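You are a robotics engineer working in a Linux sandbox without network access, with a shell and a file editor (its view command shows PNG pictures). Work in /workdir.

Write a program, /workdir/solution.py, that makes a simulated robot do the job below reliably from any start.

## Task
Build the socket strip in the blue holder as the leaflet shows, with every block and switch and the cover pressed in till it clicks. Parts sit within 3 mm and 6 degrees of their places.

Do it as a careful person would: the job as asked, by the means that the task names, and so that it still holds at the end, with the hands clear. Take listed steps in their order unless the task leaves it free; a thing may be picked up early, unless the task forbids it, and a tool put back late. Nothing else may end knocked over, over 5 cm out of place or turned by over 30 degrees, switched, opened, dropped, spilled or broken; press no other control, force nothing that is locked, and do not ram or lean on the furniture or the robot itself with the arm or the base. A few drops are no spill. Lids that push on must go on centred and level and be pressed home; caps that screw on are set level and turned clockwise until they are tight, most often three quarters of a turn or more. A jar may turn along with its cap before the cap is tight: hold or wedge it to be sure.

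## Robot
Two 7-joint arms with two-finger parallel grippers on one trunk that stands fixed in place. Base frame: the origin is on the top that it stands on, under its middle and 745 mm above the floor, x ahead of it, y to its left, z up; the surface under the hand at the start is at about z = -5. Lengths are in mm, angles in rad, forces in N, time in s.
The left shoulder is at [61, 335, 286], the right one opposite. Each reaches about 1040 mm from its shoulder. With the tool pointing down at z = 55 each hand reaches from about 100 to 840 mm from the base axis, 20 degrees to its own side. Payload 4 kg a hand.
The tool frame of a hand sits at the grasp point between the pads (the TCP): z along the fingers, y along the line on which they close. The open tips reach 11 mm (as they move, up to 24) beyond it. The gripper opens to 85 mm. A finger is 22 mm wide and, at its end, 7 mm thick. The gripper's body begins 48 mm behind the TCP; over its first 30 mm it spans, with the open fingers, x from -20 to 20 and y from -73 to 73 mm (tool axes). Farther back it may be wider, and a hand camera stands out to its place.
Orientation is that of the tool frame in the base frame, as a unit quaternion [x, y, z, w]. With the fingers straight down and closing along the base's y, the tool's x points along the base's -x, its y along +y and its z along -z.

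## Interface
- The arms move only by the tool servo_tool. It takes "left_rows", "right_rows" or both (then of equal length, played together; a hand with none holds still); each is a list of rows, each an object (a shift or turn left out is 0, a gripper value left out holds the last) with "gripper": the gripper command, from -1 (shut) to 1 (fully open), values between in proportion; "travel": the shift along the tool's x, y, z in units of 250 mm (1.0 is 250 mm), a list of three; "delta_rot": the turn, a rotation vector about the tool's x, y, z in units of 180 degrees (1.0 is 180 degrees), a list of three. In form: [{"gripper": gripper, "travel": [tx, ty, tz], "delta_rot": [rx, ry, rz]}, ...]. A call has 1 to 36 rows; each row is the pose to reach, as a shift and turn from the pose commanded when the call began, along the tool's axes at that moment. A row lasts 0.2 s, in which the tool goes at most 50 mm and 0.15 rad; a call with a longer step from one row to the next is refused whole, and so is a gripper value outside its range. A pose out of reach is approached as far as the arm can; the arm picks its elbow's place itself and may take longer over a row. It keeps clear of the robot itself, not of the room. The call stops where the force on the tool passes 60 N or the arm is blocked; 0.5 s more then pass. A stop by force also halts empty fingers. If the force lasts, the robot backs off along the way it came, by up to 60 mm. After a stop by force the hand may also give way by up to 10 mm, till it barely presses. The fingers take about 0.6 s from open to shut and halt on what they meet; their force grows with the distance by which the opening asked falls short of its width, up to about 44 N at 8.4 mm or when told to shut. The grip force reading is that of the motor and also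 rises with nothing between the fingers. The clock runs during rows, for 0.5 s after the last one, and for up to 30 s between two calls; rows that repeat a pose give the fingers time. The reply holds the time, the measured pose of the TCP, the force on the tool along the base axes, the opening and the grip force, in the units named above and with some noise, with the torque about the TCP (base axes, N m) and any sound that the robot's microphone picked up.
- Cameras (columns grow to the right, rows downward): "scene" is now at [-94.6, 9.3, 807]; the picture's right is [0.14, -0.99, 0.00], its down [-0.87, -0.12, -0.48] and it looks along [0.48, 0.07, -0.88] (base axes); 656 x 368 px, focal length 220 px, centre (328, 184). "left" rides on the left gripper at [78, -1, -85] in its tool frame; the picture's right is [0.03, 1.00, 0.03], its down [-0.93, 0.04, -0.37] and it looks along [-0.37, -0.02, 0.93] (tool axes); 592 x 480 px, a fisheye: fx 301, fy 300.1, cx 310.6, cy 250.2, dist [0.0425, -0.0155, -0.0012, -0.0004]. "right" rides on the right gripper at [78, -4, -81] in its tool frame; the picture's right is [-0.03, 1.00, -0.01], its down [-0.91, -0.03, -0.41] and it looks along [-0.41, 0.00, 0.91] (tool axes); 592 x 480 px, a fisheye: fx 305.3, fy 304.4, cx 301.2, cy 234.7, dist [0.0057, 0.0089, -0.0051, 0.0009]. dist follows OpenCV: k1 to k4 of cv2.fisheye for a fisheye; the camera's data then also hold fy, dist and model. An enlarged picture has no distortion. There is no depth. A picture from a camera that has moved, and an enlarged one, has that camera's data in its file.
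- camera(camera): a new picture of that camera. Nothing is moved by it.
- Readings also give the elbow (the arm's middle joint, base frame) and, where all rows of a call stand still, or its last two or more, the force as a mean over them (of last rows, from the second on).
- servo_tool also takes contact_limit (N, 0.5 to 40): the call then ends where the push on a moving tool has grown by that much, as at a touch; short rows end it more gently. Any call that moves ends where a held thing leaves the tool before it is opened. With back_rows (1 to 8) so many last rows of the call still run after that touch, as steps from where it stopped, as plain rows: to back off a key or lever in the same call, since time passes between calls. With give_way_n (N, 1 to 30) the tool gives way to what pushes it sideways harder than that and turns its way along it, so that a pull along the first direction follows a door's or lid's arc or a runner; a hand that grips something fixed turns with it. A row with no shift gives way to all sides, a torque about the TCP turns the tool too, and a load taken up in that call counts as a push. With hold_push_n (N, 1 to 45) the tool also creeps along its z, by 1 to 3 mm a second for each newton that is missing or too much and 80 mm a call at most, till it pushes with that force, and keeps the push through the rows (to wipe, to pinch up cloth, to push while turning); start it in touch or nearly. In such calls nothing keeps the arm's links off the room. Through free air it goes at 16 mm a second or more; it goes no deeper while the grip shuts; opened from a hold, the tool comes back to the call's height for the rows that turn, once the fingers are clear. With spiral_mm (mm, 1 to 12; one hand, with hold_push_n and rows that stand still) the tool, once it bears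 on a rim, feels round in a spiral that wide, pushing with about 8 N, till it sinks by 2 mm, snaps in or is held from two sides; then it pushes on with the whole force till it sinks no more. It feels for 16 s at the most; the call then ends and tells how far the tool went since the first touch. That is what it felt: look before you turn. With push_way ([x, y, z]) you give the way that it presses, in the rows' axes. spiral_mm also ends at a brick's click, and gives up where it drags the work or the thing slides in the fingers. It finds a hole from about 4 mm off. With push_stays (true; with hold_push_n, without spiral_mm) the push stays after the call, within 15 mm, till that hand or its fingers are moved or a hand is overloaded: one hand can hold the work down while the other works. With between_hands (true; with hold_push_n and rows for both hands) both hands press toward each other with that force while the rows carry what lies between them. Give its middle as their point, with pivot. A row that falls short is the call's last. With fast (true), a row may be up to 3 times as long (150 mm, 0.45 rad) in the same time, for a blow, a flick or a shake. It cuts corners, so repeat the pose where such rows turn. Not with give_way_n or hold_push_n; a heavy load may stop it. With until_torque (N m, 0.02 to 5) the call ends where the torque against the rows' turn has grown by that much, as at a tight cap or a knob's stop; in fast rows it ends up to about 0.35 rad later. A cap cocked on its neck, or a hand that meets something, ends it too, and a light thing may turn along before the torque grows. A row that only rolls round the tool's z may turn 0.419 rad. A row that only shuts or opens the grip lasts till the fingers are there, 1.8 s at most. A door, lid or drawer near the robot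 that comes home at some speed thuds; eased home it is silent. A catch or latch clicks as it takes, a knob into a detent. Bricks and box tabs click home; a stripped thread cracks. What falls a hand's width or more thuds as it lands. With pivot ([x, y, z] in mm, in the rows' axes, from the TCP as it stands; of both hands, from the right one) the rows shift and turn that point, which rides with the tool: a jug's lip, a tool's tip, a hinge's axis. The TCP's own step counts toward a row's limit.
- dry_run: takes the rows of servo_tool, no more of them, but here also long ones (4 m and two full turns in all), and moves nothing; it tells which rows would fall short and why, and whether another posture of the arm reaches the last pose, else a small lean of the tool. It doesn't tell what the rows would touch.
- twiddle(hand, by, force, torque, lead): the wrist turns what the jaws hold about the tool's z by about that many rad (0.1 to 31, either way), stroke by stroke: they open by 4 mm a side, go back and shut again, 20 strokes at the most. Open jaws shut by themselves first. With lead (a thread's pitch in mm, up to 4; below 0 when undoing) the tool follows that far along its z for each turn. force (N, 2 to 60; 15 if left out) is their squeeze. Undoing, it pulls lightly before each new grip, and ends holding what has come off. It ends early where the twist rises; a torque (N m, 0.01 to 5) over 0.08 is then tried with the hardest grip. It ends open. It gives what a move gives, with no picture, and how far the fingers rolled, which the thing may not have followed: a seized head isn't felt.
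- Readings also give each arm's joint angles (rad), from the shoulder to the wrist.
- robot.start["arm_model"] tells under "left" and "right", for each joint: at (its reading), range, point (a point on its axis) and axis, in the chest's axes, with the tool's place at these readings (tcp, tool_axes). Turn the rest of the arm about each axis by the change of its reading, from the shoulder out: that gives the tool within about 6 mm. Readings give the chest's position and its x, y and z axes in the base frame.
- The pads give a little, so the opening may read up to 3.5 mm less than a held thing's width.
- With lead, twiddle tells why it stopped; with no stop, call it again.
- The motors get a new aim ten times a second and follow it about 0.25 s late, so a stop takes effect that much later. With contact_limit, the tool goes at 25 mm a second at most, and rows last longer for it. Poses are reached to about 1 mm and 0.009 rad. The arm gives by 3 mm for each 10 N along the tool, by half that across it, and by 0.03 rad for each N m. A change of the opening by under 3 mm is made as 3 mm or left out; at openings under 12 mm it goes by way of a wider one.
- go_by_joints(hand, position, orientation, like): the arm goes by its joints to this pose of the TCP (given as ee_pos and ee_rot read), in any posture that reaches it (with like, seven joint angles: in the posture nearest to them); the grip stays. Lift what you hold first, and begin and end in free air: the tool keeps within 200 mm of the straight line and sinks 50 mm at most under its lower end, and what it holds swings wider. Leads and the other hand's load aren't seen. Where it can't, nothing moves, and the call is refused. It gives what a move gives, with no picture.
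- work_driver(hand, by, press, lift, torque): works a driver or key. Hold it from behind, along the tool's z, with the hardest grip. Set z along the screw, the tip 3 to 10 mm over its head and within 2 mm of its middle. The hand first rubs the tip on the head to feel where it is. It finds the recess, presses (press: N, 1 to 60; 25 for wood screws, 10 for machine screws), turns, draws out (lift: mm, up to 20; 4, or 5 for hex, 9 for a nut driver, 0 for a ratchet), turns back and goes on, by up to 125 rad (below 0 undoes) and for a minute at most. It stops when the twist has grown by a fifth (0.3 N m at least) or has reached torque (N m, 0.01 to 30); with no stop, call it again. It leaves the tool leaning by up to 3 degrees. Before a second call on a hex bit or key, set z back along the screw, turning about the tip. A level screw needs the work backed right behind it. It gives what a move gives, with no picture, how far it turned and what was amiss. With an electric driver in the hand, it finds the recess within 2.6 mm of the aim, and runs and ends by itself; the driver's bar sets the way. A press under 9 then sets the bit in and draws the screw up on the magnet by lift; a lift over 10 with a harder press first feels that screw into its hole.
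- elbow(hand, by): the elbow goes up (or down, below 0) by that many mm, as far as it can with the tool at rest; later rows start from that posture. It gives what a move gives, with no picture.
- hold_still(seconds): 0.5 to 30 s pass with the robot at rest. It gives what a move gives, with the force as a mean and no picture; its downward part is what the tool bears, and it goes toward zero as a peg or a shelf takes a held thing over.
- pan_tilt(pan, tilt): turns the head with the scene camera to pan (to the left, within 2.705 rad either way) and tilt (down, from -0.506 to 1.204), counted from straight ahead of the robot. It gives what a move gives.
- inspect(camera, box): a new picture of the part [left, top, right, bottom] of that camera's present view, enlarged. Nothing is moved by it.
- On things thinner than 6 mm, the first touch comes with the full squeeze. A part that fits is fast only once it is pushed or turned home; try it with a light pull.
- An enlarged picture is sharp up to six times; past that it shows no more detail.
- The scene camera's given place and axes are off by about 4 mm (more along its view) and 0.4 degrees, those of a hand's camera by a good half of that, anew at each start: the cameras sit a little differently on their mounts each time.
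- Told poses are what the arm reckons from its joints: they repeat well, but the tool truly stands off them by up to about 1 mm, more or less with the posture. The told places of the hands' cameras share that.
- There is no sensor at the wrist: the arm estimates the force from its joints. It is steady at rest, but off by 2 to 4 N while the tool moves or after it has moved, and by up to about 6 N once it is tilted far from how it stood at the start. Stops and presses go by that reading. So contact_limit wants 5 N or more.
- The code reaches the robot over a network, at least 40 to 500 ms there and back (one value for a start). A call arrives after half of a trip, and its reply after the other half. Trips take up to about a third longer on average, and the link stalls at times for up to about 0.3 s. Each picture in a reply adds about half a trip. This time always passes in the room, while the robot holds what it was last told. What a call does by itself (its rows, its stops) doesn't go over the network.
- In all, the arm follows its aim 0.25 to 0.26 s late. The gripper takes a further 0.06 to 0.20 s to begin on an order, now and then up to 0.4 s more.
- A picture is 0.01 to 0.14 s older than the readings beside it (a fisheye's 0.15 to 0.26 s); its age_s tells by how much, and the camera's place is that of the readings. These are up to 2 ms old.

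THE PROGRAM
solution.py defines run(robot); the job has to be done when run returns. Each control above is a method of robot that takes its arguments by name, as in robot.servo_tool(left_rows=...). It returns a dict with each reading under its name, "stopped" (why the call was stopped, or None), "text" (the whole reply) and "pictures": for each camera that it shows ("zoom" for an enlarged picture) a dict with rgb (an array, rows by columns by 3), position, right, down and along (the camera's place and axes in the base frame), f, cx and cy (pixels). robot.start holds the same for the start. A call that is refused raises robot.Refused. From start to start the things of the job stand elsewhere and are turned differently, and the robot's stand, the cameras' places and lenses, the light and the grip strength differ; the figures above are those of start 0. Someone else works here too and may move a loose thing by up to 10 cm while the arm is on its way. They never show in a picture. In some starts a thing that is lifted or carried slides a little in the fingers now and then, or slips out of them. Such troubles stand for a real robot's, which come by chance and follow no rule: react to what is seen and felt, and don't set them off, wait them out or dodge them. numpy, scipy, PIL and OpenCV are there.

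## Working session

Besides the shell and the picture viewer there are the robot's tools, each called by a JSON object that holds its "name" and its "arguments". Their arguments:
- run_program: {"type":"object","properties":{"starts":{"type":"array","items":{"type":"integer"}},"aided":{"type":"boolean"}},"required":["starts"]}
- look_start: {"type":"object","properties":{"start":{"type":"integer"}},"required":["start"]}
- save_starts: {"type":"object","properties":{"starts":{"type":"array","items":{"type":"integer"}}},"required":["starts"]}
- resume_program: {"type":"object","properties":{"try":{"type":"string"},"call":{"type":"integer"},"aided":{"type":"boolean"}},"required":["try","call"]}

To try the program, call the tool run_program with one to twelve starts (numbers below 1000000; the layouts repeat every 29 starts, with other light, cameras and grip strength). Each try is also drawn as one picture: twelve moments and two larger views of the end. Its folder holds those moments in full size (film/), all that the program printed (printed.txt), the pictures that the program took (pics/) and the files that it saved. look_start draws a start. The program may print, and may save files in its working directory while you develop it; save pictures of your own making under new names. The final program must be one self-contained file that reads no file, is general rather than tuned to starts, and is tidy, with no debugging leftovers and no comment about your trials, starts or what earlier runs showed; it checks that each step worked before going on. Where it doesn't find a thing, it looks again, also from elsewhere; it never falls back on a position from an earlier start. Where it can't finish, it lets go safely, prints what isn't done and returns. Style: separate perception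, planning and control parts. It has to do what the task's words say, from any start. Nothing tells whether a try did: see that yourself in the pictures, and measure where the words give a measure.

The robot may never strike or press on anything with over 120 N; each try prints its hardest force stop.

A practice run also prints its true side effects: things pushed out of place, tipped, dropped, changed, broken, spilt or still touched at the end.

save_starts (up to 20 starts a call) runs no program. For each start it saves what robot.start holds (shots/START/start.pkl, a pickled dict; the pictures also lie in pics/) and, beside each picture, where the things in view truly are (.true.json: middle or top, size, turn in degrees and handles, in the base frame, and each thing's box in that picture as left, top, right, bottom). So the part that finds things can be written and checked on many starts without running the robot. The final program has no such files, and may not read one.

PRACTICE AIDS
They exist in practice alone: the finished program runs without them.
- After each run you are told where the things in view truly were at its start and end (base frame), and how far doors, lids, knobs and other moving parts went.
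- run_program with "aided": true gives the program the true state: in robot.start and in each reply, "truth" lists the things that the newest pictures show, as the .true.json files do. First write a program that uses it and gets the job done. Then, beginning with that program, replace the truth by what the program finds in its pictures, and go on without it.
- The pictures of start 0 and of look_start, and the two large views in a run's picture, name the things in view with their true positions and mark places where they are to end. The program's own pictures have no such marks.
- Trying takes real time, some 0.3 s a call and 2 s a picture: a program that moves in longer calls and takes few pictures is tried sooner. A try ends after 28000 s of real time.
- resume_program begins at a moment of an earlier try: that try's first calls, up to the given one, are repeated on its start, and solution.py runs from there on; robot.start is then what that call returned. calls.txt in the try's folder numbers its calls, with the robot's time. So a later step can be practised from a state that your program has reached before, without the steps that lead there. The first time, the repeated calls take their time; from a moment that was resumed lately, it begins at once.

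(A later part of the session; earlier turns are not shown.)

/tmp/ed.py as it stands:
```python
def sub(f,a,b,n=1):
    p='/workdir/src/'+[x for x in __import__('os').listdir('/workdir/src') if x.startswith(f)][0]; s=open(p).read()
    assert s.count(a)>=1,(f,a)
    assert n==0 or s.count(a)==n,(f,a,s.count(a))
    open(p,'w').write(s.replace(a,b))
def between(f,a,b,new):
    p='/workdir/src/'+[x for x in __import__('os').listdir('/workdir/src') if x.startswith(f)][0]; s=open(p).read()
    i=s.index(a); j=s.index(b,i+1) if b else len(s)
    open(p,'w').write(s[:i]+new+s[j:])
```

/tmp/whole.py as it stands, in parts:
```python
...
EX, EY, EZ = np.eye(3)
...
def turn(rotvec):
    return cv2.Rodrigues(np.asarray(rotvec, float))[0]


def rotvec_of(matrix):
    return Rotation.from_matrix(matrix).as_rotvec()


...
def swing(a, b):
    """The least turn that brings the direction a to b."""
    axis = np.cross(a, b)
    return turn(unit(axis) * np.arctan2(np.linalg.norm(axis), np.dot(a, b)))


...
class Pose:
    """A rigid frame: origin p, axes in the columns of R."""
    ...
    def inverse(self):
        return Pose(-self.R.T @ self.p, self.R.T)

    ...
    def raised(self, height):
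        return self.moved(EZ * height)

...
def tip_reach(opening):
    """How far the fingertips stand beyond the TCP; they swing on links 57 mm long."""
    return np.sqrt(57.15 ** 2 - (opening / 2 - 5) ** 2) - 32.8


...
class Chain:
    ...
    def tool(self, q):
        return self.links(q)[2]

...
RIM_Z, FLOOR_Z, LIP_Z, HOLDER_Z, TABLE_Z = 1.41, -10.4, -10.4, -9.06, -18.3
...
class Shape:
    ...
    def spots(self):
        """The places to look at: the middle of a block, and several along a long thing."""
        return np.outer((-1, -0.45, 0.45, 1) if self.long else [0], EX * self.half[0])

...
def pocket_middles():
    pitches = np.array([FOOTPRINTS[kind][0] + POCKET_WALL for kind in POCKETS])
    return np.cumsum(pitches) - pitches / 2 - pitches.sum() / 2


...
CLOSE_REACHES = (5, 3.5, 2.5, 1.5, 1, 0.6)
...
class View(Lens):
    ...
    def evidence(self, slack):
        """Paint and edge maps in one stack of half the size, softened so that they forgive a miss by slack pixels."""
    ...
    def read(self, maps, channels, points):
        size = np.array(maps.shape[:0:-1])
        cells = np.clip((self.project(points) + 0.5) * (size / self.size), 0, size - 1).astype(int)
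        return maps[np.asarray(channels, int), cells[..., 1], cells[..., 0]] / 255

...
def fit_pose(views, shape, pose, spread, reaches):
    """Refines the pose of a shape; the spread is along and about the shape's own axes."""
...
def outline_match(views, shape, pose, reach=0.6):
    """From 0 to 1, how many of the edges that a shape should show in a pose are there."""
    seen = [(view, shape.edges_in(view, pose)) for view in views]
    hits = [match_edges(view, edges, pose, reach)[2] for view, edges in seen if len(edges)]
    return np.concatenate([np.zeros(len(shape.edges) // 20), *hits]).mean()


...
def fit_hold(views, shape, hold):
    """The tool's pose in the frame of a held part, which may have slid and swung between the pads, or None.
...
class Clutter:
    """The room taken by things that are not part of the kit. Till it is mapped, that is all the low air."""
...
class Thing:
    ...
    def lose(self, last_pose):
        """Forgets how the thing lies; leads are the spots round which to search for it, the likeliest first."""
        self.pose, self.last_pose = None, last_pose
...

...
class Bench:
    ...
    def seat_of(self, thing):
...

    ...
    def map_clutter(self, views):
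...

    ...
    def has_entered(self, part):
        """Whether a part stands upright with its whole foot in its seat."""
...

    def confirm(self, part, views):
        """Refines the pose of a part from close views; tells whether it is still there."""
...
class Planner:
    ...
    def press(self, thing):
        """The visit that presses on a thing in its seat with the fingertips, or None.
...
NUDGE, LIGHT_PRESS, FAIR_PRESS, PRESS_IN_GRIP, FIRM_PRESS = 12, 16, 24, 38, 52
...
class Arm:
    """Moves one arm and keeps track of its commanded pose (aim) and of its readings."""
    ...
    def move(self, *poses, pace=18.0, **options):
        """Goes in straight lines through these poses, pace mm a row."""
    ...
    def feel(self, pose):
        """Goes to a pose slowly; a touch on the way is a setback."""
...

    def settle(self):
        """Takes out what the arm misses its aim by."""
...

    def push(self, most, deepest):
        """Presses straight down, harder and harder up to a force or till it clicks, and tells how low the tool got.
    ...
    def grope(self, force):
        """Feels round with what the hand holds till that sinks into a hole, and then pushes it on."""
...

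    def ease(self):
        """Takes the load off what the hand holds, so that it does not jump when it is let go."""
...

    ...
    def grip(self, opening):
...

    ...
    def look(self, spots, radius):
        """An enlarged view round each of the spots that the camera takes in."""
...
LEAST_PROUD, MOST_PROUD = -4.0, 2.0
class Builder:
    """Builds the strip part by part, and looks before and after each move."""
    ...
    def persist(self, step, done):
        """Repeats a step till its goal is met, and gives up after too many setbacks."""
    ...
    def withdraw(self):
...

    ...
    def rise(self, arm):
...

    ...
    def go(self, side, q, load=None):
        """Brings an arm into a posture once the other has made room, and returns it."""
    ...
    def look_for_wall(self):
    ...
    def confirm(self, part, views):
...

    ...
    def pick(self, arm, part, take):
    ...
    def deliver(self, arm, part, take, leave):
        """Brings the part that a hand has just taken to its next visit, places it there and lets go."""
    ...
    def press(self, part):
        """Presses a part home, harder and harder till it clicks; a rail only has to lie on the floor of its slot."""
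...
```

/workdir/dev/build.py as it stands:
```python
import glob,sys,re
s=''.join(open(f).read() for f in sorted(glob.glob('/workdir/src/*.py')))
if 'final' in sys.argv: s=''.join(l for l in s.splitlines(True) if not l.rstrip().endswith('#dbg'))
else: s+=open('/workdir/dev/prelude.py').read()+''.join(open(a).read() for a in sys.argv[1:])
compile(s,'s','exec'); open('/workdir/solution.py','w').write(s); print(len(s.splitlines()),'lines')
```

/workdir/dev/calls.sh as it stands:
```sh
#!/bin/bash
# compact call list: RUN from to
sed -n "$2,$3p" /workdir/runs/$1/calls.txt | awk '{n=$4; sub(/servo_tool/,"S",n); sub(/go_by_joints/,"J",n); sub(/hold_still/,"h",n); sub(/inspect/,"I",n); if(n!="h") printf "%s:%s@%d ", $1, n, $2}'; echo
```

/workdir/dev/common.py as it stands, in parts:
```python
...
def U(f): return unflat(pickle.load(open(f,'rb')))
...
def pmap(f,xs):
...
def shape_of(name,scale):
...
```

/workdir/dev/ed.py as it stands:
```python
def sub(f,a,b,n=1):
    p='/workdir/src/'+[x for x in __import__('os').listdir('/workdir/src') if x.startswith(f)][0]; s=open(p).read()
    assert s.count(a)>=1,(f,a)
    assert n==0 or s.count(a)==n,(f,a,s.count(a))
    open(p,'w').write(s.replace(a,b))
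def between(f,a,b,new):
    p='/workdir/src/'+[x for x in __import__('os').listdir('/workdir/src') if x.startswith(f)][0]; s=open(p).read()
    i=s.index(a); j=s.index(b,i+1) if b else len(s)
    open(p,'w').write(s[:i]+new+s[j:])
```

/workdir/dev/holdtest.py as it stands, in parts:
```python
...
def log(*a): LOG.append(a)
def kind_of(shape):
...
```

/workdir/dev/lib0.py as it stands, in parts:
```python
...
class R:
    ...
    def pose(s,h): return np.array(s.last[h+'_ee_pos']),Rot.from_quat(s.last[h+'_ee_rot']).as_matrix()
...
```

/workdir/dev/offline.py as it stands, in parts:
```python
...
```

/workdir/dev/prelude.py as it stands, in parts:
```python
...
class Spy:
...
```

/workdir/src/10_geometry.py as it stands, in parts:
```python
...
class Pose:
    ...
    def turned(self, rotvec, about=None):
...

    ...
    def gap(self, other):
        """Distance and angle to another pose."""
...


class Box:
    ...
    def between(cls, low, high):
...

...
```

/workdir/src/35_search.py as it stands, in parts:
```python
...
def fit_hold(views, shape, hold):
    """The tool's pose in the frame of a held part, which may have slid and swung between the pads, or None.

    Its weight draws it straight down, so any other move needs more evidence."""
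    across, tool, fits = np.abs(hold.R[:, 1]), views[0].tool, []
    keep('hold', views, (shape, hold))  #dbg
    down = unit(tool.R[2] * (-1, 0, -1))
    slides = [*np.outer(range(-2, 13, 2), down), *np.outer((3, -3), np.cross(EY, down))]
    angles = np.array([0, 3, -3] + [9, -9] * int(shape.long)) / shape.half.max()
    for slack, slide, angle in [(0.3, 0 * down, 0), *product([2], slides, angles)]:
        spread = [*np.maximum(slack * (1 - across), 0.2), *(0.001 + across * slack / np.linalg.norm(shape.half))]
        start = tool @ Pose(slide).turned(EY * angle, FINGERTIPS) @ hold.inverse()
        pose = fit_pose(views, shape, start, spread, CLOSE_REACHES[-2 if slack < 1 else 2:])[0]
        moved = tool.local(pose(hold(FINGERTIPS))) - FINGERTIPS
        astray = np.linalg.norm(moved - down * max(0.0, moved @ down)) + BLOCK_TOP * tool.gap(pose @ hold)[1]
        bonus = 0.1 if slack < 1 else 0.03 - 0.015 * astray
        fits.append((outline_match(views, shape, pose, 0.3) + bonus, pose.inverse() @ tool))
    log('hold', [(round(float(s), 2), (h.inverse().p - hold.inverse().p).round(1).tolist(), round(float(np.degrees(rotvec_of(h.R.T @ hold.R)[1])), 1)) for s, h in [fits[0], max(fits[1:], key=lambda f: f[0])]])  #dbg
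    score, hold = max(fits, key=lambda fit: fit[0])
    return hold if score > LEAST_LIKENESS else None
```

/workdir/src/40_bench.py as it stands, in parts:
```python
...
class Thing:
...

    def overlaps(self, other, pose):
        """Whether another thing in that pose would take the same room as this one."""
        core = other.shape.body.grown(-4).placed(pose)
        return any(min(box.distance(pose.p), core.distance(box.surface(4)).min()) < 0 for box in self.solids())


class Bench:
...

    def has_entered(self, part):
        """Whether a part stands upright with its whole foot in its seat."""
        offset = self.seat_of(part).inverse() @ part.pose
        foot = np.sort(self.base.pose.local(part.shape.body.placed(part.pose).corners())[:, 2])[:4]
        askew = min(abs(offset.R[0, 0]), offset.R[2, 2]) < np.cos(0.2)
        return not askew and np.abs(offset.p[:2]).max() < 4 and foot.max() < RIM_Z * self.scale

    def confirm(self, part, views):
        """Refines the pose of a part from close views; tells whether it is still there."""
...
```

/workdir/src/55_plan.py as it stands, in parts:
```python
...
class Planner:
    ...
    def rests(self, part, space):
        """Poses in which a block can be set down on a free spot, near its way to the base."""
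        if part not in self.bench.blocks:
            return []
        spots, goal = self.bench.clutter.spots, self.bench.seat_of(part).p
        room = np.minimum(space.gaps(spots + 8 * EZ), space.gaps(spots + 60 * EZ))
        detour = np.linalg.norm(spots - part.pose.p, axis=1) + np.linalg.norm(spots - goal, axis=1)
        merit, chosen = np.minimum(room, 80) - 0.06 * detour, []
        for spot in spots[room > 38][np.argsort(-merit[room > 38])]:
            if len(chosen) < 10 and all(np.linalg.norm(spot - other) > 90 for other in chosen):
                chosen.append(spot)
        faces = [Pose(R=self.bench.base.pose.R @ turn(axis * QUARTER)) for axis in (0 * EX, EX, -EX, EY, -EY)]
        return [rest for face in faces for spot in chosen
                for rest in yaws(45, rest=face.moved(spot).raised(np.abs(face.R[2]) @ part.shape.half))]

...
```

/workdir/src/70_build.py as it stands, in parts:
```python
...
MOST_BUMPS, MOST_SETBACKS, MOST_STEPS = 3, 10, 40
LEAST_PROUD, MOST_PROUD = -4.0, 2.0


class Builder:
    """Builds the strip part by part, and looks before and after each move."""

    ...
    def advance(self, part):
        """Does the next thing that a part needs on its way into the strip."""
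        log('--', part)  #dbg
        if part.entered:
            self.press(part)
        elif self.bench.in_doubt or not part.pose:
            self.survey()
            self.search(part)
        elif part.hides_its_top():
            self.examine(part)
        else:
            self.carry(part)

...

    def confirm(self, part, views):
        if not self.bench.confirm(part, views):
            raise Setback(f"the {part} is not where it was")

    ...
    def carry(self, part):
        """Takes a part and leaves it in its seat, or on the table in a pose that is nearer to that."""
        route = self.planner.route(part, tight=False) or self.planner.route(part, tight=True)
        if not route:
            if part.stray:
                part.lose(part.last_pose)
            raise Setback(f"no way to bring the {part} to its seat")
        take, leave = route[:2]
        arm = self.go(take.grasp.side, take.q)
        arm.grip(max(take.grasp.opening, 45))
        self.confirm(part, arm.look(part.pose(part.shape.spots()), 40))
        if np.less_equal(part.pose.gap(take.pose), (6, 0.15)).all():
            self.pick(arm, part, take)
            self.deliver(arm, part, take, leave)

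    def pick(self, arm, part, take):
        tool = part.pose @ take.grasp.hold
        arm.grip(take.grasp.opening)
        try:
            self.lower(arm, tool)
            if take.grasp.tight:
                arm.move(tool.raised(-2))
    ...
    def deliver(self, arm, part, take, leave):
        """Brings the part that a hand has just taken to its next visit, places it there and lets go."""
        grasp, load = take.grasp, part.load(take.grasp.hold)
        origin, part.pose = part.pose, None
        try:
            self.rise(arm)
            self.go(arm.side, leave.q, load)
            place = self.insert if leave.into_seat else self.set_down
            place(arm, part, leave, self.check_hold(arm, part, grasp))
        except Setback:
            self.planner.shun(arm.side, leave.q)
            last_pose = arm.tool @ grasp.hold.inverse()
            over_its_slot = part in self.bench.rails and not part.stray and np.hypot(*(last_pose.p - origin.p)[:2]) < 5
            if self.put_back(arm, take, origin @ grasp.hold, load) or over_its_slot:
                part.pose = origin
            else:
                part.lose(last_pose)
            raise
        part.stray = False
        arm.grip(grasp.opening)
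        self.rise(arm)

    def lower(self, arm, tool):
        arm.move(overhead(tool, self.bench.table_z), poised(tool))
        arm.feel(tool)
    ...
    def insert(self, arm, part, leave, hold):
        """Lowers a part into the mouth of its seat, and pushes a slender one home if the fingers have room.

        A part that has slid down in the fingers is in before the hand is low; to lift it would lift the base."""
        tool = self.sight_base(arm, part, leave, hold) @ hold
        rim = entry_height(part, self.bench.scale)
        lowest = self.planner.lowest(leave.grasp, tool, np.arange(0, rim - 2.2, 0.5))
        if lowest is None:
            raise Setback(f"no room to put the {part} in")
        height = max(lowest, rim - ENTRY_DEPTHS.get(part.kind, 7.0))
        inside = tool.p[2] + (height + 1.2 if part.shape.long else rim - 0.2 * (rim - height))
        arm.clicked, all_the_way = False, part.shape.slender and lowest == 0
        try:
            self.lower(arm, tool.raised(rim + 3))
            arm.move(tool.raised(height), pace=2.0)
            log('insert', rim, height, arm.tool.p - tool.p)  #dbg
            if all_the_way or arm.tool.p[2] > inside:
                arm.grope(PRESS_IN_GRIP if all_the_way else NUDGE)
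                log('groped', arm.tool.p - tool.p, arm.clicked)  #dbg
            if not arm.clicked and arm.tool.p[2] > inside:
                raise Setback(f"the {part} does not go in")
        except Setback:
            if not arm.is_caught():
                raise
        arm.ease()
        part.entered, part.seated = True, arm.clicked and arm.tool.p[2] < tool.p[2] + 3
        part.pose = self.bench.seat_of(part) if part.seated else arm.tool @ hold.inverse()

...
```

```bash
cd /workdir && cat > /tmp/t2.py <<'E'
exec(open('/workdir/dev/holdtest.py').read().split('def f(fn)')[0])
def f(fn):
    d=U(fn); V=d['views']
    if not V: return None
    for v in V: v.depths=v.depths.astype(np.float32)
    shape,hold=d['extra']; k,sc=kind_of(shape)
    if k!='rail': return None
    shape=shape_of(k,sc); tool=V[0].tool; across=np.abs(hold.R[:,1]); slack=.3
    spread=[*np.maximum(slack*(1-across),0.2),*(0.001+across*slack/np.linalg.norm(shape.half))]
    p0=tool@hold.inverse(); p=fit_pose(V,shape,p0,spread,CLOSE_REACHES[-2:])[0]; e=p0.inverse()@p
    h=fit_hold(V,shape,hold); e2=p0.inverse()@tool@h.inverse() if h else Pose((99,99,99))
    lines=open(os.path.dirname(fn)+'/log.txt').read().split('keep '+os.path.basename(fn)[:-4])
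    gr='groped' in lines[-1].split(' -- ')[0] if len(lines)>1 else -1
    return fn[14:-8],len(V),outline_match(V,shape,p,0.3),*e.p,*(rotvec_of(e.R)*130),gr,*e2.p,*(rotvec_of(e2.R)*130)
fs=sorted(glob.glob('/workdir/runs/05[1246]*/k0[01]*hold.pkl')+glob.glob('/workdir/runs/062*/k0[01]*hold.pkl')+glob.glob('/workdir/runs/049*/k0[01]*hold.pkl'))
out=[o for o in pmap(f,fs) if o]; a=np.array([o[1:] for o in out],float)
print(len(a),'mean',a[:,:9].mean(0),'\nsd',a[:,:9].std(0)); print(np.percentile(a[:,1],[0,2,5,10,50]))
for o,r in zip(out,a):
    if r[8]>0 or np.abs(r[9:]-r[2:8]).max()>0.5: print(o[0],r[:9].round(1),'| new',r[9:].round(1) if np.abs(r[9:]-r[2:8]).max()>0.5 else '')
E
grep -m3 " keep " runs/062_start152/log.txt; python /tmp/t2.py | cut -c1-170; python /tmp/t1.py
```

```text
[6 6 c8] keep k001wall
[85 55 c42] keep k002survey
[142 228 c58] keep k003leaflet
133 mean [ 3.26  0.78  0.01  0.    0.   -0.    0.01  0.    0.2 ] 
sd [0.44 0.06 0.13 0.12 0.04 0.01 0.08 0.11 0.4 ]
[0.56 0.62 0.67 0.69 0.78]
049_start101/k005 [ 3.   0.9  0.  -0.2  0.1  0.   0.1 -0.1  1. ] | new 
049_start102/k008 [ 3.   0.8 -0.  -0.  -0.   0.   0.  -0.1  1. ] | new 
049_start109/k005 [ 3.   0.7 -0.  -0.2 -0.   0.  -0.  -0.2  0. ] | new [-0.3 -0.3 -9.2  0.   1.4 -0.2]
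051_start113/k005 [ 3.   0.7  0.  -0.1 -0.   0.  -0.   0.1  1. ] | new [-0.   0.4 -9.8 -0.  -0.9  0.1]
051_start115/k012 [ 4.   0.7  0.  -0.   0.   0.  -0.   0.   0. ] | new [ 0.2 -0.2  0.  -0.   8.1 -0.2]
051_start116/k005 [ 3.   0.8  0.  -0.1 -0.   0.  -0.  -0.   1. ] | new 
051_start117/k005 [ 4.   0.8 -0.1 -0.1  0.1  0.  -0.2 -0.   1. ] | new 
051_start117/k008 [ 4.   0.7  0.2  0.1 -0.  -0.   0.1  0.   0. ] | new [ -1.9   0.8 -13.5  -0.    4.1   0.3]
051_start119/k005 [ 3.   0.7 -0.  -0.1 -0.   0.   0.  -0.1  1. ] | new [ -0.    0.4 -12.2  -0.    0.6   0. ]
052_start117/k005 [ 4.   0.8 -0.3  0.1  0.  -0.   0.1  0.1  1. ] | new 
052_start117/k008 [ 4.   0.8  0.5 -0.1 -0.   0.   0.1  0.1  0. ] | new [ 1.6 -0.7 -8.8  0.  -3.7  0.3]
052_start122/k005 [ 4.   0.8  0.1  0.1 -0.  -0.  -0.1 -0.1  1. ] | new [ 0.4  0.1 -5.4 -0.   7.9 -0.1]
052_start124/k008 [ 3.   0.8 -0.   0.1  0.  -0.  -0.   0.   1. ] | new 
052_start144/k008 [ 3.   0.8  0.  -0.3 -0.1  0.  -0.   0.   1. ] | new 
052_start146/k005 [ 4.   0.7  0.2  0.1 -0.1 -0.   0.1  0.1  1. ] | new [  1.1   0.6 -10.3  -0.    0.1   0.2]
052_start146/k008 [ 4.   0.7 -0.2  0.   0.  -0.  -0.1  0.   0. ] | new [-1.6  0.1 -1.2 -0.   0.2  0.1]
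052_start175/k005 [ 3.   0.8  0.  -0.   0.   0.   0.1  0.1  1. ] | new 
052_start175/k008 [ 3.   0.7 -0.   0.1  0.  -0.   0.1  0.1  1. ] | new [  0.   -0.3 -13.6   0.    0.4   0.2]
052_start180/k005 [ 4.   0.9  0.2 -0.1 -0.1  0.   0.   0.4  1. ] | new 
054_start125/k008 [ 3.   0.8 -0.  -0.1  0.   0.  -0.  -0.   1. ] | new 
054_start128/k008 [ 3.   0.7  0.   0.1  0.  -0.   0.  -0.1  1. ] | new [ 0.   0.4 -9.8 -0.   0.6 -0.1]
054_start129/k005 [ 3.   0.7  0.   0.2  0.  -0.   0.1 -0.1  0. ] | new [ 0.   0.2 -2.9 -0.   1.4 -0.1]
054_start129/k008 [ 3.   0.8  0.   0.2  0.  -0.   0.1 -0.1  1. ] | new 
054_start130/k005 [ 3.   0.6  0.  -0.  -0.   0.   0.   0.   1. ] | new [ -0.5  -0.7 -13.5   0.    4.4  -0.2]
054_start132/k005 [ 3.   0.8  0.  -0.1 -0.   0.  -0.   0.   1. ] | new 
054_start180/k008 [ 3.   0.8  0.   0.1  0.  -0.   0.  -0.1  1. ] | new 
056_start138/k005 [ 3.   0.7 -0.   0.1 -0.  -0.  -0.   0.   0. ] | new [-0.1  0.5 -8.6 -0.  -1.5  0.1]
056_start138/k008 [ 3.   0.6  0.  -0.  -0.   0.   0.  -0.   0. ] | new [-0.3  0.5 -6.3 -0.   0.7  0.1]
056_start140/k005 [ 4.   0.7  0.   0.2  0.  -0.  -0.2 -0.7  0. ] | new [-1.2  0.1 -6.7 -0.  -0.1 -0.6]
056_start140/k008 [ 3.   0.9  0.   0.1 -0.  -0.  -0.1 -0.6  1. ] | new 
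056_start141/k005 [ 4.   0.8  0.6 -0.  -0.   0.  -0.3 -0.   0. ] | new [  0.9  -0.6 -11.6   0.   -1.6   0.1]
056_start145/k005 [ 3.   0.6 -0.  -0.1 -0.   0.   0.  -0.   0. ] | new [ -0.4  -0.2 -14.    0.    3.4   0.1]
056_start147/k008 [ 3.   0.8 -0.   0.2  0.  -0.   0.1  0.2  1. ] | new [  0.5  -0.3 -13.4   0.   -1.3   0.5]
056_start148/k005 [ 3.   0.7 -0.   0.4  0.  -0.   0.   0.1  1. ] | new 
056_start148/k008 [ 3.   0.6  0.   0.1  0.  -0.  -0.   0.   0. ] | new [-0.1 -0.5 -2.1  0.   3.1  0.2]
056_start148/k013 [ 3.   0.7  0.  -0.5 -0.   0.  -0.   0.1  1. ] | new [ 0.4 -0.6 -8.1  0.  -2.8  0.2]
056_start149/k005 [ 3.   0.7 -0.  -0.1 -0.   0.   0.  -0.1  1. ] | new 
062_start154/k005 [ 3.   0.6  0.  -0.3  0.   0.   0.1  0.1  0. ] | new [-0.1 -0.3 -3.2  0.   4.6  0.1]
062_start155/k005 [ 4.   0.8 -0.1 -0.1 -0.  -0.   0.1  0.1  0. ] | new [ 0.8 -0.2 -0.9  0.  -1.4  0. ]
062_start160/k008 [ 3.   0.7  0.  -0.1 -0.   0.  -0.   0.   0. ] | new [ 0.3  0.3 -4.1 -0.  -0.4 -0.1]
062_start161/k010 [ 3.   0.8  0.  -0.   0.   0.   0.  -0.   1. ] | new 
062_start164/k005 [ 3.   0.8  0.   0.1  0.  -0.  -0.  -0.   1. ] | new 
063_start168 true tips [-3.01 -0.7  12.43] 12.00952974753021
 grasp [-4.36  0.   11.11] 10 8.3
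hold [(0.5, [0.3, -0.0, -0.3], 0.8), (0.68, [-1.6, -0.0, 0.7], 9.2)]
  fit [-0.9  -0.03 12.42] 0.8331416425266714
 grasp [ 0.14  0.   11.11] 10 7.1
hold [(0.48, [0.0, -0.1, -0.5], 0.7), (0.72, [2.8, -0.0, 1.6], 9.1)]
  fit [-0.87 -0.03 12.46] 0.8528275975332779
 grasp [-4.36  0.    4.66] 10 4.1
hold [(0.37, [-0.2, -0.1, -0.1], 0.1), (0.67, [-2.8, -0.0, 7.1], 9.2)]
  fit [-0.9  -0.03 12.41] 0.8342729952912189
063_start174 true tips [-1.29  0.15  3.84] 19.953994414602125
 grasp [0.07 0.   4.95] 20 8.5
hold [(0.8, [0.0, 0.1, 0.0], -0.0), (0.83, [2.0, -0.4, 4.9], 1.1)]
  fit [ 0.04 -0.42 10.29] 21.08127531527179
 grasp [ 0.07  0.   -2.43] 20 2.7
hold [(0.78, [0.0, -0.0, 0.1], -0.1), (0.84, [3.9, -0.4, 10.7], -0.3)]
  fit [ 0.06 -0.43  8.98] 19.714908534990222
 grasp [0.09 0.   5.56] 27 9.0
hold [(0.83, [0.0, 0.0, 0.1], -0.0), (0.85, [2.1, -0.2, 5.2], 0.8)]
  fit [ 0.7  -0.25 11.16] 27.75576972704713
```

```bash
cd /workdir && python - <<'E'
exec(open('/workdir/dev/ed.py').read())
sub('35','''    Its weight draws it straight down, so any other move needs more evidence."""''','''    Its weight draws it straight down, so any other move needs more evidence. A rail, seen edge-on, shows no slide."""''')
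sub('35','''    for slack, slide, angle in [(0.3, 0 * down, 0), *product([2], slides, angles)]:''','''    for slack, slide, angle in [(0.3, 0 * down, 0), *product([2], slides if shape.half.min() > 2 else [], angles)]:''')
E
for f in runs/05[1246]*/log.txt runs/062*/log.txt runs/049*/log.txt; do awk -v f=${f:5:12} '/ -- /{p=$NF} / insert /{i=$0} /groped/{if(p=="rail"){sub(/^\[[^]]*\]/,"",i); g=$0; sub(/^\[[^]]*\]/,"",g); print f,i,g}}' $f; done | sed -E 's/ +/ /g' | cut -c1-120
```

```text
051_start113 insert 11.22 1.22 [ 0.22 -0.04 6.31] groped [-0.78 5.96 1.21] False
051_start115 insert 11.22 1.22 [-0.17 -0.49 9.47] groped [-1.97 -4.39 9.07] False
051_start116 insert 11.07 1.07 [-0.37 -0.01 4.69] groped [ 0.33 -1.81 -0.31] False
051_start117 insert 12.11 2.11 [-0.2 -0.42 9.03] groped [ 0.2 -2.42 -0.67] False
051_start119 insert 12.16 2.16 [-0.26 0.12 3.43] groped [-1.06 -4.18 -2.87] False
052_start117 insert 12.1 2.1 [ 0.2 -0.25 6.11] groped [ 0.6 -1.35 -0.39] False
052_start122 insert 11.87 1.87 [0.27 0.12 3.48] groped [-0.73 1.92 -3.12] False
052_start124 insert 11.16 1.16 [ 0.04 -0.83 4.27] groped [-0.76 0.47 -0.53] False
052_start144 insert 11.25 1.25 [0.02 0.17 4.37] groped [ 0.52 -1.03 -0.93] False
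052_start146 insert 12.11 2.11 [ 0.11 -0.4 5.6 ] groped [ 0.31 -3.3 -1.6 ] False
052_start175 insert 12.12 2.12 [ 0.12 -1.17 4.9 ] groped [-0.18 0.03 -1. ] False
052_start175 insert 12.12 2.12 [ 0. -0.36 5.92] groped [ 0. -1.46 -0.78] False
052_start180 insert 11.89 1.89 [-0.18 0.38 6.1 ] groped [-1.98 3.58 -0.8 ] False
054_start125 insert 12.13 2.13 [-0.5 0.54 3.68] groped [-0.1 1.44 -1.22] False
054_start128 insert 11.51 1.51 [0.15 0.63 4.35] groped [-0.55 -0.17 -0.85] False
054_start129 insert 11.88 1.88 [-0.42 0.29 4.51] groped [-1.72 2.29 -0.99] False
054_start130 insert 11.4 1.4 [ 0.54 -0.53 5.26] groped [-1.36 -5.83 4.56] False
054_start132 insert 11.95 1.95 [-0.09 -0.56 5.12] groped [-0.49 -1.86 -0.28] False
054_start180 insert 11.84 1.84 [-0.53 2.22 4.18] groped [-1.83 2.92 -1.52] False
056_start140 insert 12.15 2.15 [0.17 0.6 3.69] groped [-0.53 -1.1 -1.31] False
056_start147 insert 12.12 2.12 [ 0.14 -0.25 3.97] groped [ 0.14 -0.35 -1.13] False
056_start148 insert 12.15 2.15 [0.08 0.31 4.81] groped [ 1.18 -0.39 -0.79] False
056_start148 insert 12.15 2.15 [ 0.7 -0.15 7.51] groped [1.3 0.85 2.51] False
056_start149 insert 11.89 1.89 [0.83 0.12 4.14] groped [ 0.03 1.32 -1.76] False
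062_start161 insert 11.93 1.93 [-0.13 0.22 9.4 ] groped [ 0.17 0.62 -0.5 ] False
062_start164 insert 12.12 2.12 [-0.08 0.93 4.13] groped [ 0.22 0.53 -1.27] False
049_start101 insert 11.39 1.39 [-0.23 0.74 3.72] groped [ 1.37 2.24 -0.58] False
049_start102 insert 11.14 1.14 [-0.33 -0.8 3.86] groped [ 0.67 -0. -1.24] False
```

```bash
cd /workdir && python - <<'E'
exec(open('/workdir/dev/ed.py').read())
sub('70','''            arm.move(tool.raised(height), pace=2.0)
            log('insert', rim, height, arm.tool.p - tool.p)  #dbg
''','''            arm.move(tool.raised(height), pace=2.0)
            log('insert', rim, height, arm.tool.p - tool.p)  #dbg
            if part in self.bench.rails and inside < arm.tool.p[2] < inside + SLOT_DRAG:
                arm.move(tool.raised(height - SLOT_DRAG), pace=2.0)
                log('further', arm.tool.p - tool.p)  #dbg
''')
sub('70','''LEAST_PROUD, MOST_PROUD = -4.0, 2.0
''','''LEAST_PROUD, MOST_PROUD = -4.0, 2.0

# How far the arm may give to the friction of a rail in its slot.
SLOT_DRAG = 4.0
''')
E
cat dev/exp_wedge.py; cat runs/065_start168/printed.txt | cut -c1-200 | head -20; bash dev/calls.sh 063_start168 450 560
```

```text
def run(robot):
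    robot = Spy(robot)
    arm = Arm(robot, 'right')
    def tell(tag):
        r = robot.camera(camera='right')
        print(tag, Spy.n, arm.tool.p, arm.force, [(t.get('centre'), t.get('tilt'), t.get('yaw'), arm.opening) for t in r.get('truth', []) if 'mains' in t['name']])
    tell('start'); top = arm.aim
    for shift in ((0, 9, 0), (0, -8, 0), (0, 0, 0)):
        arm.move(arm.aim.raised(12)); arm.aim = arm.tool
        arm.move(top.moved(shift).raised(3)); arm.settle()
        arm.move(top.moved(shift).raised(-10), pace=2.0)
        if any(shift): arm.grope(NUDGE)
        tell('groped')
        print(arm.is_caught()); tell('wiggled')
    arm.ease(); arm.grip(41); tell('free')
    print(open('log.txt').read())
None None
left [185.8, 585.3, 337.7] [0.981, 0.038, 0.115, 0.153] [2.5, -0.8, -2.7] [0.1, 0.25, 0.04] 0.0
right [269.7, 188.0, 67.9] [0.704, 0.703, 0.074, -0.074] [-2.3, -3.1, 18.7] [-0.44, -0.15, 0.25] 32.9
450:S@820 451:S@821 452:S@823 453:J@828 455:I@829 457:I@830 458:S@832 459:S@834 460:S@835 461:S@836 462:S@837 463:S@839 464:S@855 465:S@856 466:S@857 467:S@859 468:J@861 470:I@863 471:J@872 473:I@873 474:J@876 476:I@878 477:J@888 479:I@889 480:J@891 481:J@895 483:I@897 484:J@909 486:I@910 487:J@915 489:I@916 490:J@926 492:I@927 493:J@930 495:I@932 496:J@945 497:S@946 499:I@948 500:J@950 501:S@951 503:I@952 504:J@955 505:S@956 507:I@957 508:J@963 509:S@964 511:I@965 512:J@992 513:S@993 515:I@994 516:S@995 517:S@996 518:S@998 519:S@999 520:S@1000 521:S@1001 522:S@1003 523:S@1004 524:J@1007 526:I@1008 527:S@1010 528:S@1012 529:S@1013 530:S@1014 531:J@1017 532:S@1018 533:S@1020 534:S@1021 535:S@1022 536:S@1023 537:S@1024 538:S@1026 539:J@1032 540:J@1036 542:I@1038 543:J@1048 545:I@1049 546:J@1053 548:I@1055 549:J@1062 551:I@1063 552:J@1064 553:J@1070 555:I@1072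 556:J@1081 558:I@1082 559:J@1085 
```

```bash
cd /workdir && cat > dev/exp_wedge.py <<'E'
def run(robot):
    robot = Spy(robot)
    arm = Arm(robot, 'right')
    def tell(tag):
        r = robot.camera(camera='right')
        T = r.get('truth', [])
        o = min([t for t in T if 'outlet' in t['name']], key=lambda t: np.linalg.norm(np.array(t['centre'][:2]) - arm.tool.p[:2]))
        print(tag, arm.tool.p.round(1), arm.force, arm.opening, arm.clicked, o.get('centre'), o.get('tilt'), o.get('size'))
        return T, o
    tell('start'); arm.ease(); arm.grip(43); arm.move(arm.aim.raised(60)); T, o = tell('free')
    b = [t for t in T if 'base' in t['name']][0]; print(b)
    scale = max(b['size']) / 2 / 181.0
    seats = [Pose(b['centre'], turn(EZ * np.radians(b['yaw'] + a)))(EX * x * scale) for x in pocket_middles()[5::2][:4] for a in (0, 90, 180, 270)]
    seat = min(seats, key=lambda s: np.linalg.norm(s[:2] - o['centre'][:2])); print('seat', seat)
    arm.grip(0)
    R = swing(arm.tool.R[:, 2], -EZ) @ arm.tool.R
    tool = Pose([*seat[:2], o['centre'][2] + 24 + tip_reach(0)], R)
    arm.move(tool.raised(20)); arm.feel(tool); arm.settle(); tell('over')
    print(arm.push(FIRM_PRESS, 20).p); tell('pressed')
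    print(open('log.txt').read()[-1200:])
E
python dev/build.py dev/exp_wedge.py; sed -n 455,472p runs/063_start168/calls.txt | cut -c1-100; ls runs/065_start168; head -c 600 runs/065_start168/calls.txt
```

```text
2461 lines
455 829.3 s inspect
456 830.6 s hold_still
457 830.7 s inspect
458 832.3 s servo_tool
459 834.5 s servo_tool
460 835.5 s servo_tool
461 836.5 s servo_tool
462 837.6 s servo_tool
463 839.4 s servo_tool
464 855.8 s servo_tool
465 856.6 s servo_tool
466 857.8 s servo_tool
467 859.0 s servo_tool
468 861.9 s go_by_joints
469 863.1 s hold_still
470 863.2 s inspect
471 872.4 s go_by_joints
472 873.5 s hold_still
calls.txt
film
film.png
pics
printed.txt
solution.py
truth.pkl
1 0.2 s camera
2 0.4 s camera
3 1.5 s servo_tool
4 2.3 s servo_tool
5 3.7 s pan_tilt
6 3.8 s camera
7 5.4 s pan_tilt
8 5.5 s camera
9 10.4 s go_by_joints
10 16.6 s go_by_joints
11 17.4 s servo_tool
12 18.5 s hold_still
13 18.6 s inspect
14 20.0 s hold_still
15 20.1 s inspect
16 29.6 s go_by_joints
17 30.7 s hold_still
18 30.9 s inspect
19 34.5 s go_by_joints
20 35.6 s hold_still
21 35.8 s inspect
22 44.2 s go_by_joints
23 45.3 s hold_still
24 45.4 s inspect
25 50.7 s go_by_joints
26 51.5 s servo_tool
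27 52.6 s hold_still
28 52.8 s inspect
29 54.2 s hold_still
30 54.3 s inspect
31 64.8 s go_by_
```

{"name": "resume_program", "arguments": {"try": "063_start168", "call": 467, "aided": true}}

```text
start 168: the program crashed; ended at 858 s after 5 calls; force stops 0; side effects: none; picture: runs/067_start168/film.png
truly, at the start (base frame, mm): brass contact rail middle [338.0, 142.0, 14.0], turned -90.0 degrees; brass contact rail middle [373.0, 142.0, 14.0], turned -90.0 degrees; mains connector middle [145.0, 360.0, 11.0], turned -174.0 degrees; fuse carrier middle [298.0, -251.0, 6.0], turned -178.0 degrees; overload breaker middle [336.0, -170.0, 9.0], turned -125.0 degrees; pilot lamp middle [183.0, -8.0, 6.0], turned -86.0 degrees; red rocker switch middle [518.0, 153.0, 8.0], turned 108.0 degrees; outlet block middle [478.0, -230.0, 17.0], turned -132.0 degrees; yellow rocker switch middle [511.0, -42.0, 8.0], turned 50.0 degrees; outlet block middle [397.0, -131.0, 17.0], turned -30.0 degrees; green rocker switch middle [323.0, -86.0, 8.0], turned -130.0 degrees; outlet block middle [178.0, -143.0, 17.0], turned -116.0 degrees; blue rocker switch middle [457.0, -303.0, 8.0], turned 69.0 degrees; outlet block middle [386.0, -280.0, 17.0], turned 67.0 degrees; charger block middle [237.0, -335.0, 10.0], turned -66.0 degrees; socket strip cover middle [430.0, 108.0, 17.0], turned -90.0 degrees
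truly, at the end (base frame, mm): brass contact rail middle [247.0, 142.0, 18.0], turned -90.0 degrees; brass contact rail middle [292.0, 142.0, 18.0], turned -90.0 degrees; mains connector middle [269.0, 311.0, 26.0], turned 90.0 degrees; fuse carrier middle [270.0, 289.0, 26.0], turned 90.0 degrees; overload breaker middle [270.0, 269.0, 31.0], turned 90.0 degrees; pilot lamp middle [269.0, 249.0, 26.0], turned -90.0 degrees; red rocker switch middle [518.0, 153.0, 8.0], turned 108.0 degrees; outlet block middle [478.0, -230.0, 17.0], turned -132.0 degrees; yellow rocker switch middle [511.0, -42.0, 8.0], turned 50.0 degrees; outlet block middle [271.0, 201.0, 33.0], turned 92.0 degrees; green rocker switch middle [323.0, -86.0, 8.0], turned -130.0 degrees; outlet block middle [178.0, -143.0, 17.0], turned -116.0 degrees; blue rocker switch middle [457.0, -303.0, 8.0], turned 69.0 degrees; outlet block middle [386.0, -280.0, 17.0], turned 67.0 degrees; charger block middle [237.0, -335.0, 10.0], turned -66.0 degrees; socket strip cover middle [430.0, 108.0, 17.0], turned -90.0 degrees
start [269.9 187.9 106. ] [-0.4, 1.5, 1.7] 42.7 False [271.0, 201.0, 33.0] 21 [39.0, 33.0, 35.0]
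free [270.2 188.2 165.9] [-0.4, 1.0, 0.5] 42.7 False [271.0, 201.0, 33.0] 21 [39.0, 33.0, 35.0]
Traceback (most recent call last):
  File "solution.py", line 2452, in run
    b = [t for t in T if 'base' in t['name']][0]; print(b)
        ~~~~~~~~~~~~~~~~~~~~~~~~~~~~~~~~~~~~~^^^
IndexError: list index out of range
```

```bash
cd /workdir && python - <<'E'
p='dev/exp_wedge.py'; s=open(p).read()
i=s.index("    b = [t for"); j=s.index("    arm.grip(0)")
open(p,'w').write(s[:i]+"    seat = (269.5, 198.7)\n    arm.look([np.array([*seat, 30])], 45)\n"+s[j:])
E
python dev/build.py dev/exp_wedge.py
```

```text
2459 lines
```

{"name": "resume_program", "arguments": {"try": "063_start168", "call": 467, "aided": true}}

```text
start 168: the program ran to its end; ended at 888 s after 26 calls; force stops 0; side effects: the hand isn't clear of ps socket7; picture: runs/068_start168/film.png
truly, at the start (base frame, mm): brass contact rail middle [338.0, 142.0, 14.0], turned -90.0 degrees; brass contact rail middle [373.0, 142.0, 14.0], turned -90.0 degrees; mains connector middle [145.0, 360.0, 11.0], turned -174.0 degrees; fuse carrier middle [298.0, -251.0, 6.0], turned -178.0 degrees; overload breaker middle [336.0, -170.0, 9.0], turned -125.0 degrees; pilot lamp middle [183.0, -8.0, 6.0], turned -86.0 degrees; red rocker switch middle [518.0, 153.0, 8.0], turned 108.0 degrees; outlet block middle [478.0, -230.0, 17.0], turned -132.0 degrees; yellow rocker switch middle [511.0, -42.0, 8.0], turned 50.0 degrees; outlet block middle [397.0, -131.0, 17.0], turned -30.0 degrees; green rocker switch middle [323.0, -86.0, 8.0], turned -130.0 degrees; outlet block middle [178.0, -143.0, 17.0], turned -116.0 degrees; blue rocker switch middle [457.0, -303.0, 8.0], turned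 69.0 degrees; outlet block middle [386.0, -280.0, 17.0], turned 67.0 degrees; charger block middle [237.0, -335.0, 10.0], turned -66.0 degrees; socket strip cover middle [430.0, 108.0, 17.0], turned -90.0 degrees
truly, at the end (base frame, mm): brass contact rail middle [247.0, 141.0, 18.0], turned -90.0 degrees; brass contact rail middle [292.0, 142.0, 18.0], turned -90.0 degrees; mains connector middle [269.0, 311.0, 26.0], turned 90.0 degrees; fuse carrier middle [269.0, 288.0, 26.0], turned 90.0 degrees; overload breaker middle [270.0, 268.0, 31.0], turned 90.0 degrees; pilot lamp middle [269.0, 248.0, 26.0], turned -90.0 degrees; red rocker switch middle [518.0, 153.0, 8.0], turned 108.0 degrees; outlet block middle [478.0, -230.0, 17.0], turned -132.0 degrees; yellow rocker switch middle [511.0, -42.0, 8.0], turned 50.0 degrees; outlet block middle [272.0, 196.0, 32.0], turned 89.0 degrees; green rocker switch middle [323.0, -86.0, 8.0], turned -130.0 degrees; outlet block middle [178.0, -143.0, 17.0], turned -116.0 degrees; blue rocker switch middle [457.0, -303.0, 8.0], turned 69.0 degrees; outlet block middle [386.0, -280.0, 17.0], turned 67.0 degrees; charger block middle [237.0, -335.0, 10.0], turned -66.0 degrees; socket strip cover middle [430.0, 108.0, 17.0], turned -90.0 degrees
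start [269.9 187.9 106. ] [-0.4, 1.5, 1.7] 42.7 False [271.0, 201.0, 33.0] 21 [39.0, 33.0, 35.0]
free [269.7 187.6 166.3] [-0.2, 0.9, 0.5] 42.7 False [271.0, 201.0, 33.0] 21 [39.0, 33.0, 35.0]
over [269.3 198.9  80.7] [-0.6, 1.3, -0.8] 0.0 False [271.0, 201.0, 33.0] 21 [39.0, 33.0, 35.0]
[269.5 199.5  74. ]
pressed [266.  188.4  85. ] [-1.7, 1.3, -0.1] 0.0 False [272.0, 196.0, 32.0] 9 [39.0, 33.0, 35.0]
[869 50 c15] push 8 [270.4 198.7  74.5] [-0.2, 1.0, 1.4] False [-0.9  0. ]
[870 53 c16] push 12 [270.5 200.3  74.2] [0.2, -1.8, 12.5] False [-1.02 -1.91]
[872 56 c17] push 16 [270.4 200.2  74.2] [0.7, -1.1, 16.4] False [-0.96 -1.84]
[874 59 c18] push 20 [270.3 200.2  74.1] [1.3, -0.2, 20.4] False [-0.89 -1.94]
[875 62 c19] push 24 [270.1 199.9  74.1] [1.4, 2.0, 24.1] False [-0.72 -1.75]
[877 66 c20] push 28 [269.7 199.8  74.2] [1.7, 1.9, 27.9] False [-0.35 -1.68]
[878 69 c21] push 33 [269.7 199.8  74.1] [0.9, 1.5, 32.6] False [-0.35 -1.75]
[880 72 c22] push 39 [269.6 199.7  74.1] [0.9, 0.7, 40.0] False [-0.32 -1.72]
[882 75 c23] push 45 [269.5 199.6  74. ] [1.1, 1.0, 45.6] False [-0.21 -1.69]
[886 82 c24] push 52 [269.5 199.5  74. ] [0.8, 2.7, 47.9] False [-0.25 -1.69]
```

```bash
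cd /workdir && ls runs/068_start168/pics | head -20 && python - <<'E'
import cv2,glob,numpy as np
fs=sorted(glob.glob('/workdir/runs/068_start168/pics/*.png')); z=[f for f in fs if 'zoom' in f][-1]
a=cv2.imread(z); b=cv2.imread(fs[-1]); print(a.shape,b.shape,fs[-1])
cv2.imwrite('/tmp/m.png',np.hstack([cv2.resize(a,(480,480)),cv2.resize(b[200:480,160:440],(480,480),interpolation=cv2.INTER_CUBIC)]))
E
```

```text
514_right.json
514_right.png
515_right.json
515_right.png
518_right.json
518_right.png
520_zoom.json
520_zoom.png
527_right.json
527_right.png
540_right.json
540_right.png
(592, 592, 3) (480, 592, 3) /workdir/runs/068_start168/pics/540_right.png
```

View /tmp/m.png

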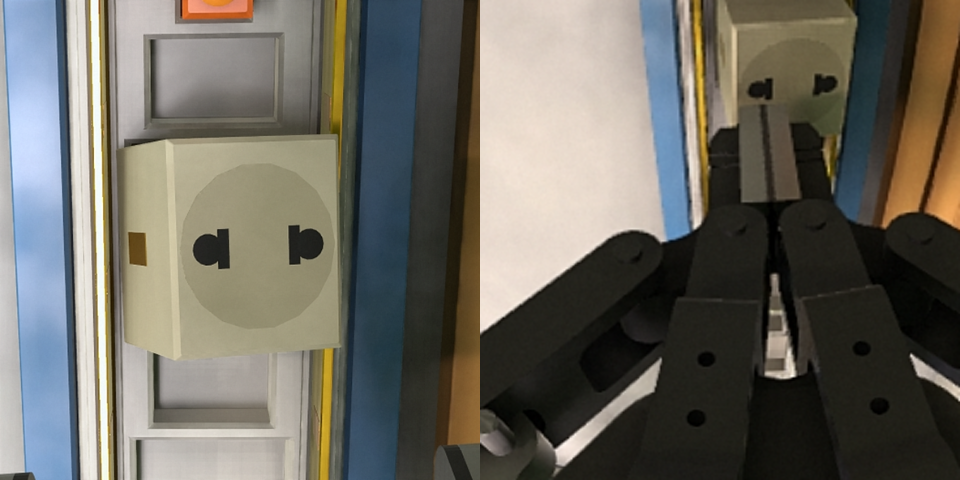

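```bash
cd /workdir && ls dev/*.py | xargs -n1 basename | tr '\n' ' '; echo; grep -l "does not go home" runs/0[456]*/log.txt | while read f; do echo "$f: $(grep -c 'does not go home' $f) $(grep -m1 -o 'the .* does not go home' $f) | $(tail -n1 $(dirname $f)/printed.txt | cut -c1-60)"; done; sed -n 1,75p src/10_geometry.py | grep -E "def |class " 
```

```text
basetest.py build.py callpics.py caltest.py carrytest.py common.py drift.py ed.py exp_base.py exp_drop.py exp_flat.py exp_lower.py exp_miss.py exp_pinch.py exp_press.py exp_rel.py exp_spike.py exp_stop.py exp_survey.py exp_wedge.py holdstats.py holdsum.py holdtest.py huetest.py inserts.py leaftest.py lib0.py lint.py maps.py meas.py meas_base.py meas_fing.py memtest.py mkbench.py mont.py offline.py plantest.py prelude.py presses.py railcmp.py railslips.py railview.py realslides.py selfgap.py show.py sideways.py slidetest.py slips.py slips2.py slottest.py stage1.py stage2.py straytest.py straytest2.py straytest3.py tops.py walltest.py way1.py waytest.py zbias.py zooms.py 
runs/042_start2946/log.txt: 2 the mains does not go home | Not done: mains, fuse, breaker, lamp, outlet, outlet, outlet
runs/052_start180/log.txt: 3 the mains does not go home | Not done: charger, red switch, yellow switch, green switch, 
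runs/054_start180/log.txt: 2 the outlet does not go home | The socket strip is built.
runs/056_start148/log.txt: 1 the rail does not go home | The socket strip is built.
def unit(v):
def turn(rotvec):
def rotvec_of(matrix):
def heading(v):
def swing(a, b):
def grid(xs, ys, zs):
def sides_of(half):
class Pose:
    def __init__(self, p=(0, 0, 0), R=np.eye(3)):
    def __matmul__(self, other):
    def __call__(self, points):
    def local(self, points):
    def inverse(self):
    def moved(self, shift):
    def raised(self, height):
    def turned(self, rotvec, about=None):
    def nudged(self, x):
```

```bash
cd /workdir && python - <<'E'
exec(open('/workdir/dev/ed.py').read())
between('40','    def has_entered(self, part):','    def confirm(self','''    def has_entered(self, part):
        """Whether a part stands with its foot in its seat; a block may lean."""
        offset = self.seat_of(part).inverse() @ part.pose
        foot = offset(part.shape.spots() - EZ * part.shape.half)
        upright = offset.R[2, 2] > np.cos(0.2 if part.shape.long else 0.45)
        return upright and np.abs(foot.mean(0)[:2]).max() < 4 and part.seat(foot)[:, 2].max() < RIM_Z * self.scale

''')
sub('40','''    def overlaps(self, other, pose):''','''    def is_wedged(self):
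        """Whether this is a block that was found leaning in its pocket."""
        return self.entered and self.stray and not self.shape.long and self.pose.R[2, 2] < np.cos(0.07)

    def overlaps(self, other, pose):''')
sub('55','''        if part not in self.bench.blocks:
            return []
        spots, goal''','''        if part.entered or part not in self.bench.blocks:
            return []
        spots, goal''')
sub('70','''        if part.entered:
            self.press(part)
        elif self.bench.in_doubt''','''        if part.entered and not part.is_wedged():
            self.press(part)
        elif self.bench.in_doubt''')
sub('70','''        if not route:
            if part.stray:''','''        if not route:
            if part.entered:
                return self.press(part)
            if part.stray:''')
sub('70','''            self.pick(arm, part, take)
            self.deliver(arm, part, take, leave)
''','''            self.pick(arm, part, take)
            if part.entered:
                self.straighten(arm, part)
            else:
                self.deliver(arm, part, take, leave)
            part.stray = False
            arm.grip(take.grasp.opening)
            self.rise(arm)
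''')
sub('70','''        """Brings the part that a hand has just taken to its next visit, places it there and lets go."""''','''        """Brings the part that a hand has just taken to its next visit and places it there."""''')
sub('70','''            raise
        part.stray = False
        arm.grip(grasp.opening)
        self.rise(arm)

''','''            raise

    def straighten(self, arm, part):
        """Turns a wedged block upright about its foot and pushes it on; to lift it would lift the base."""
        foot = part.pose(-EZ * part.shape.half)
        with suppress(Setback):
            arm.move(arm.aim.turned(rotvec_of(swing(part.pose.R[:, 2], EZ)), foot), pace=2.0)
        log('straightened', arm.tool.p, arm.force, np.degrees(arm.tool.gap(arm.aim)[1]))  #dbg
        arm.grope(NUDGE)
        arm.ease()

''')
E
grep -A4 "^def swing" src/10_geometry.py; cat > dev/exp_wedge.py <<'E'
def run(robot):
    robot = Spy(robot)
    b = Builder(robot); robot.builder = b
    for arm in b.arms.values():
        arm.move(arm.aim.raised(max(0.0, Clutter.TALL + 70 - arm.aim.p[2])))
    b.look_for_wall()
    b.persist(b.survey, lambda: b.bench.base.pose)
    b.persist(b.touch_base, lambda: b.bench.touched)
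    b.persist(b.read_leaflet, lambda: b.bench.order)
    for part in b.bench.order[:6]:
        part.pose, part.seated, part.entered = b.bench.seat_of(part), True, True
    outlets = b.bench.order[6:10]; part = outlets[0]; seat = b.bench.seat_of(part)
    poses = [o.pose for o in outlets if o.pose and o.pose.gap(seat)[0] > 40]
    for o, p in zip(outlets[1:], poses): o.pose = p
    part.lose(seat); b.bench.map_clutter(b.views)
    try:
        b.persist(partial(b.advance, part), lambda: part.seated)
    except Setback as s:
        print(s)
    b.withdraw()
E
python dev/build.py dev/exp_wedge.py
```

```text
def swing(a, b):
    """The least turn that brings the direction a to b."""
    axis = np.cross(a, b)
    return turn(unit(axis) * np.arctan2(np.linalg.norm(axis), np.dot(a, b)))

2479 lines
```

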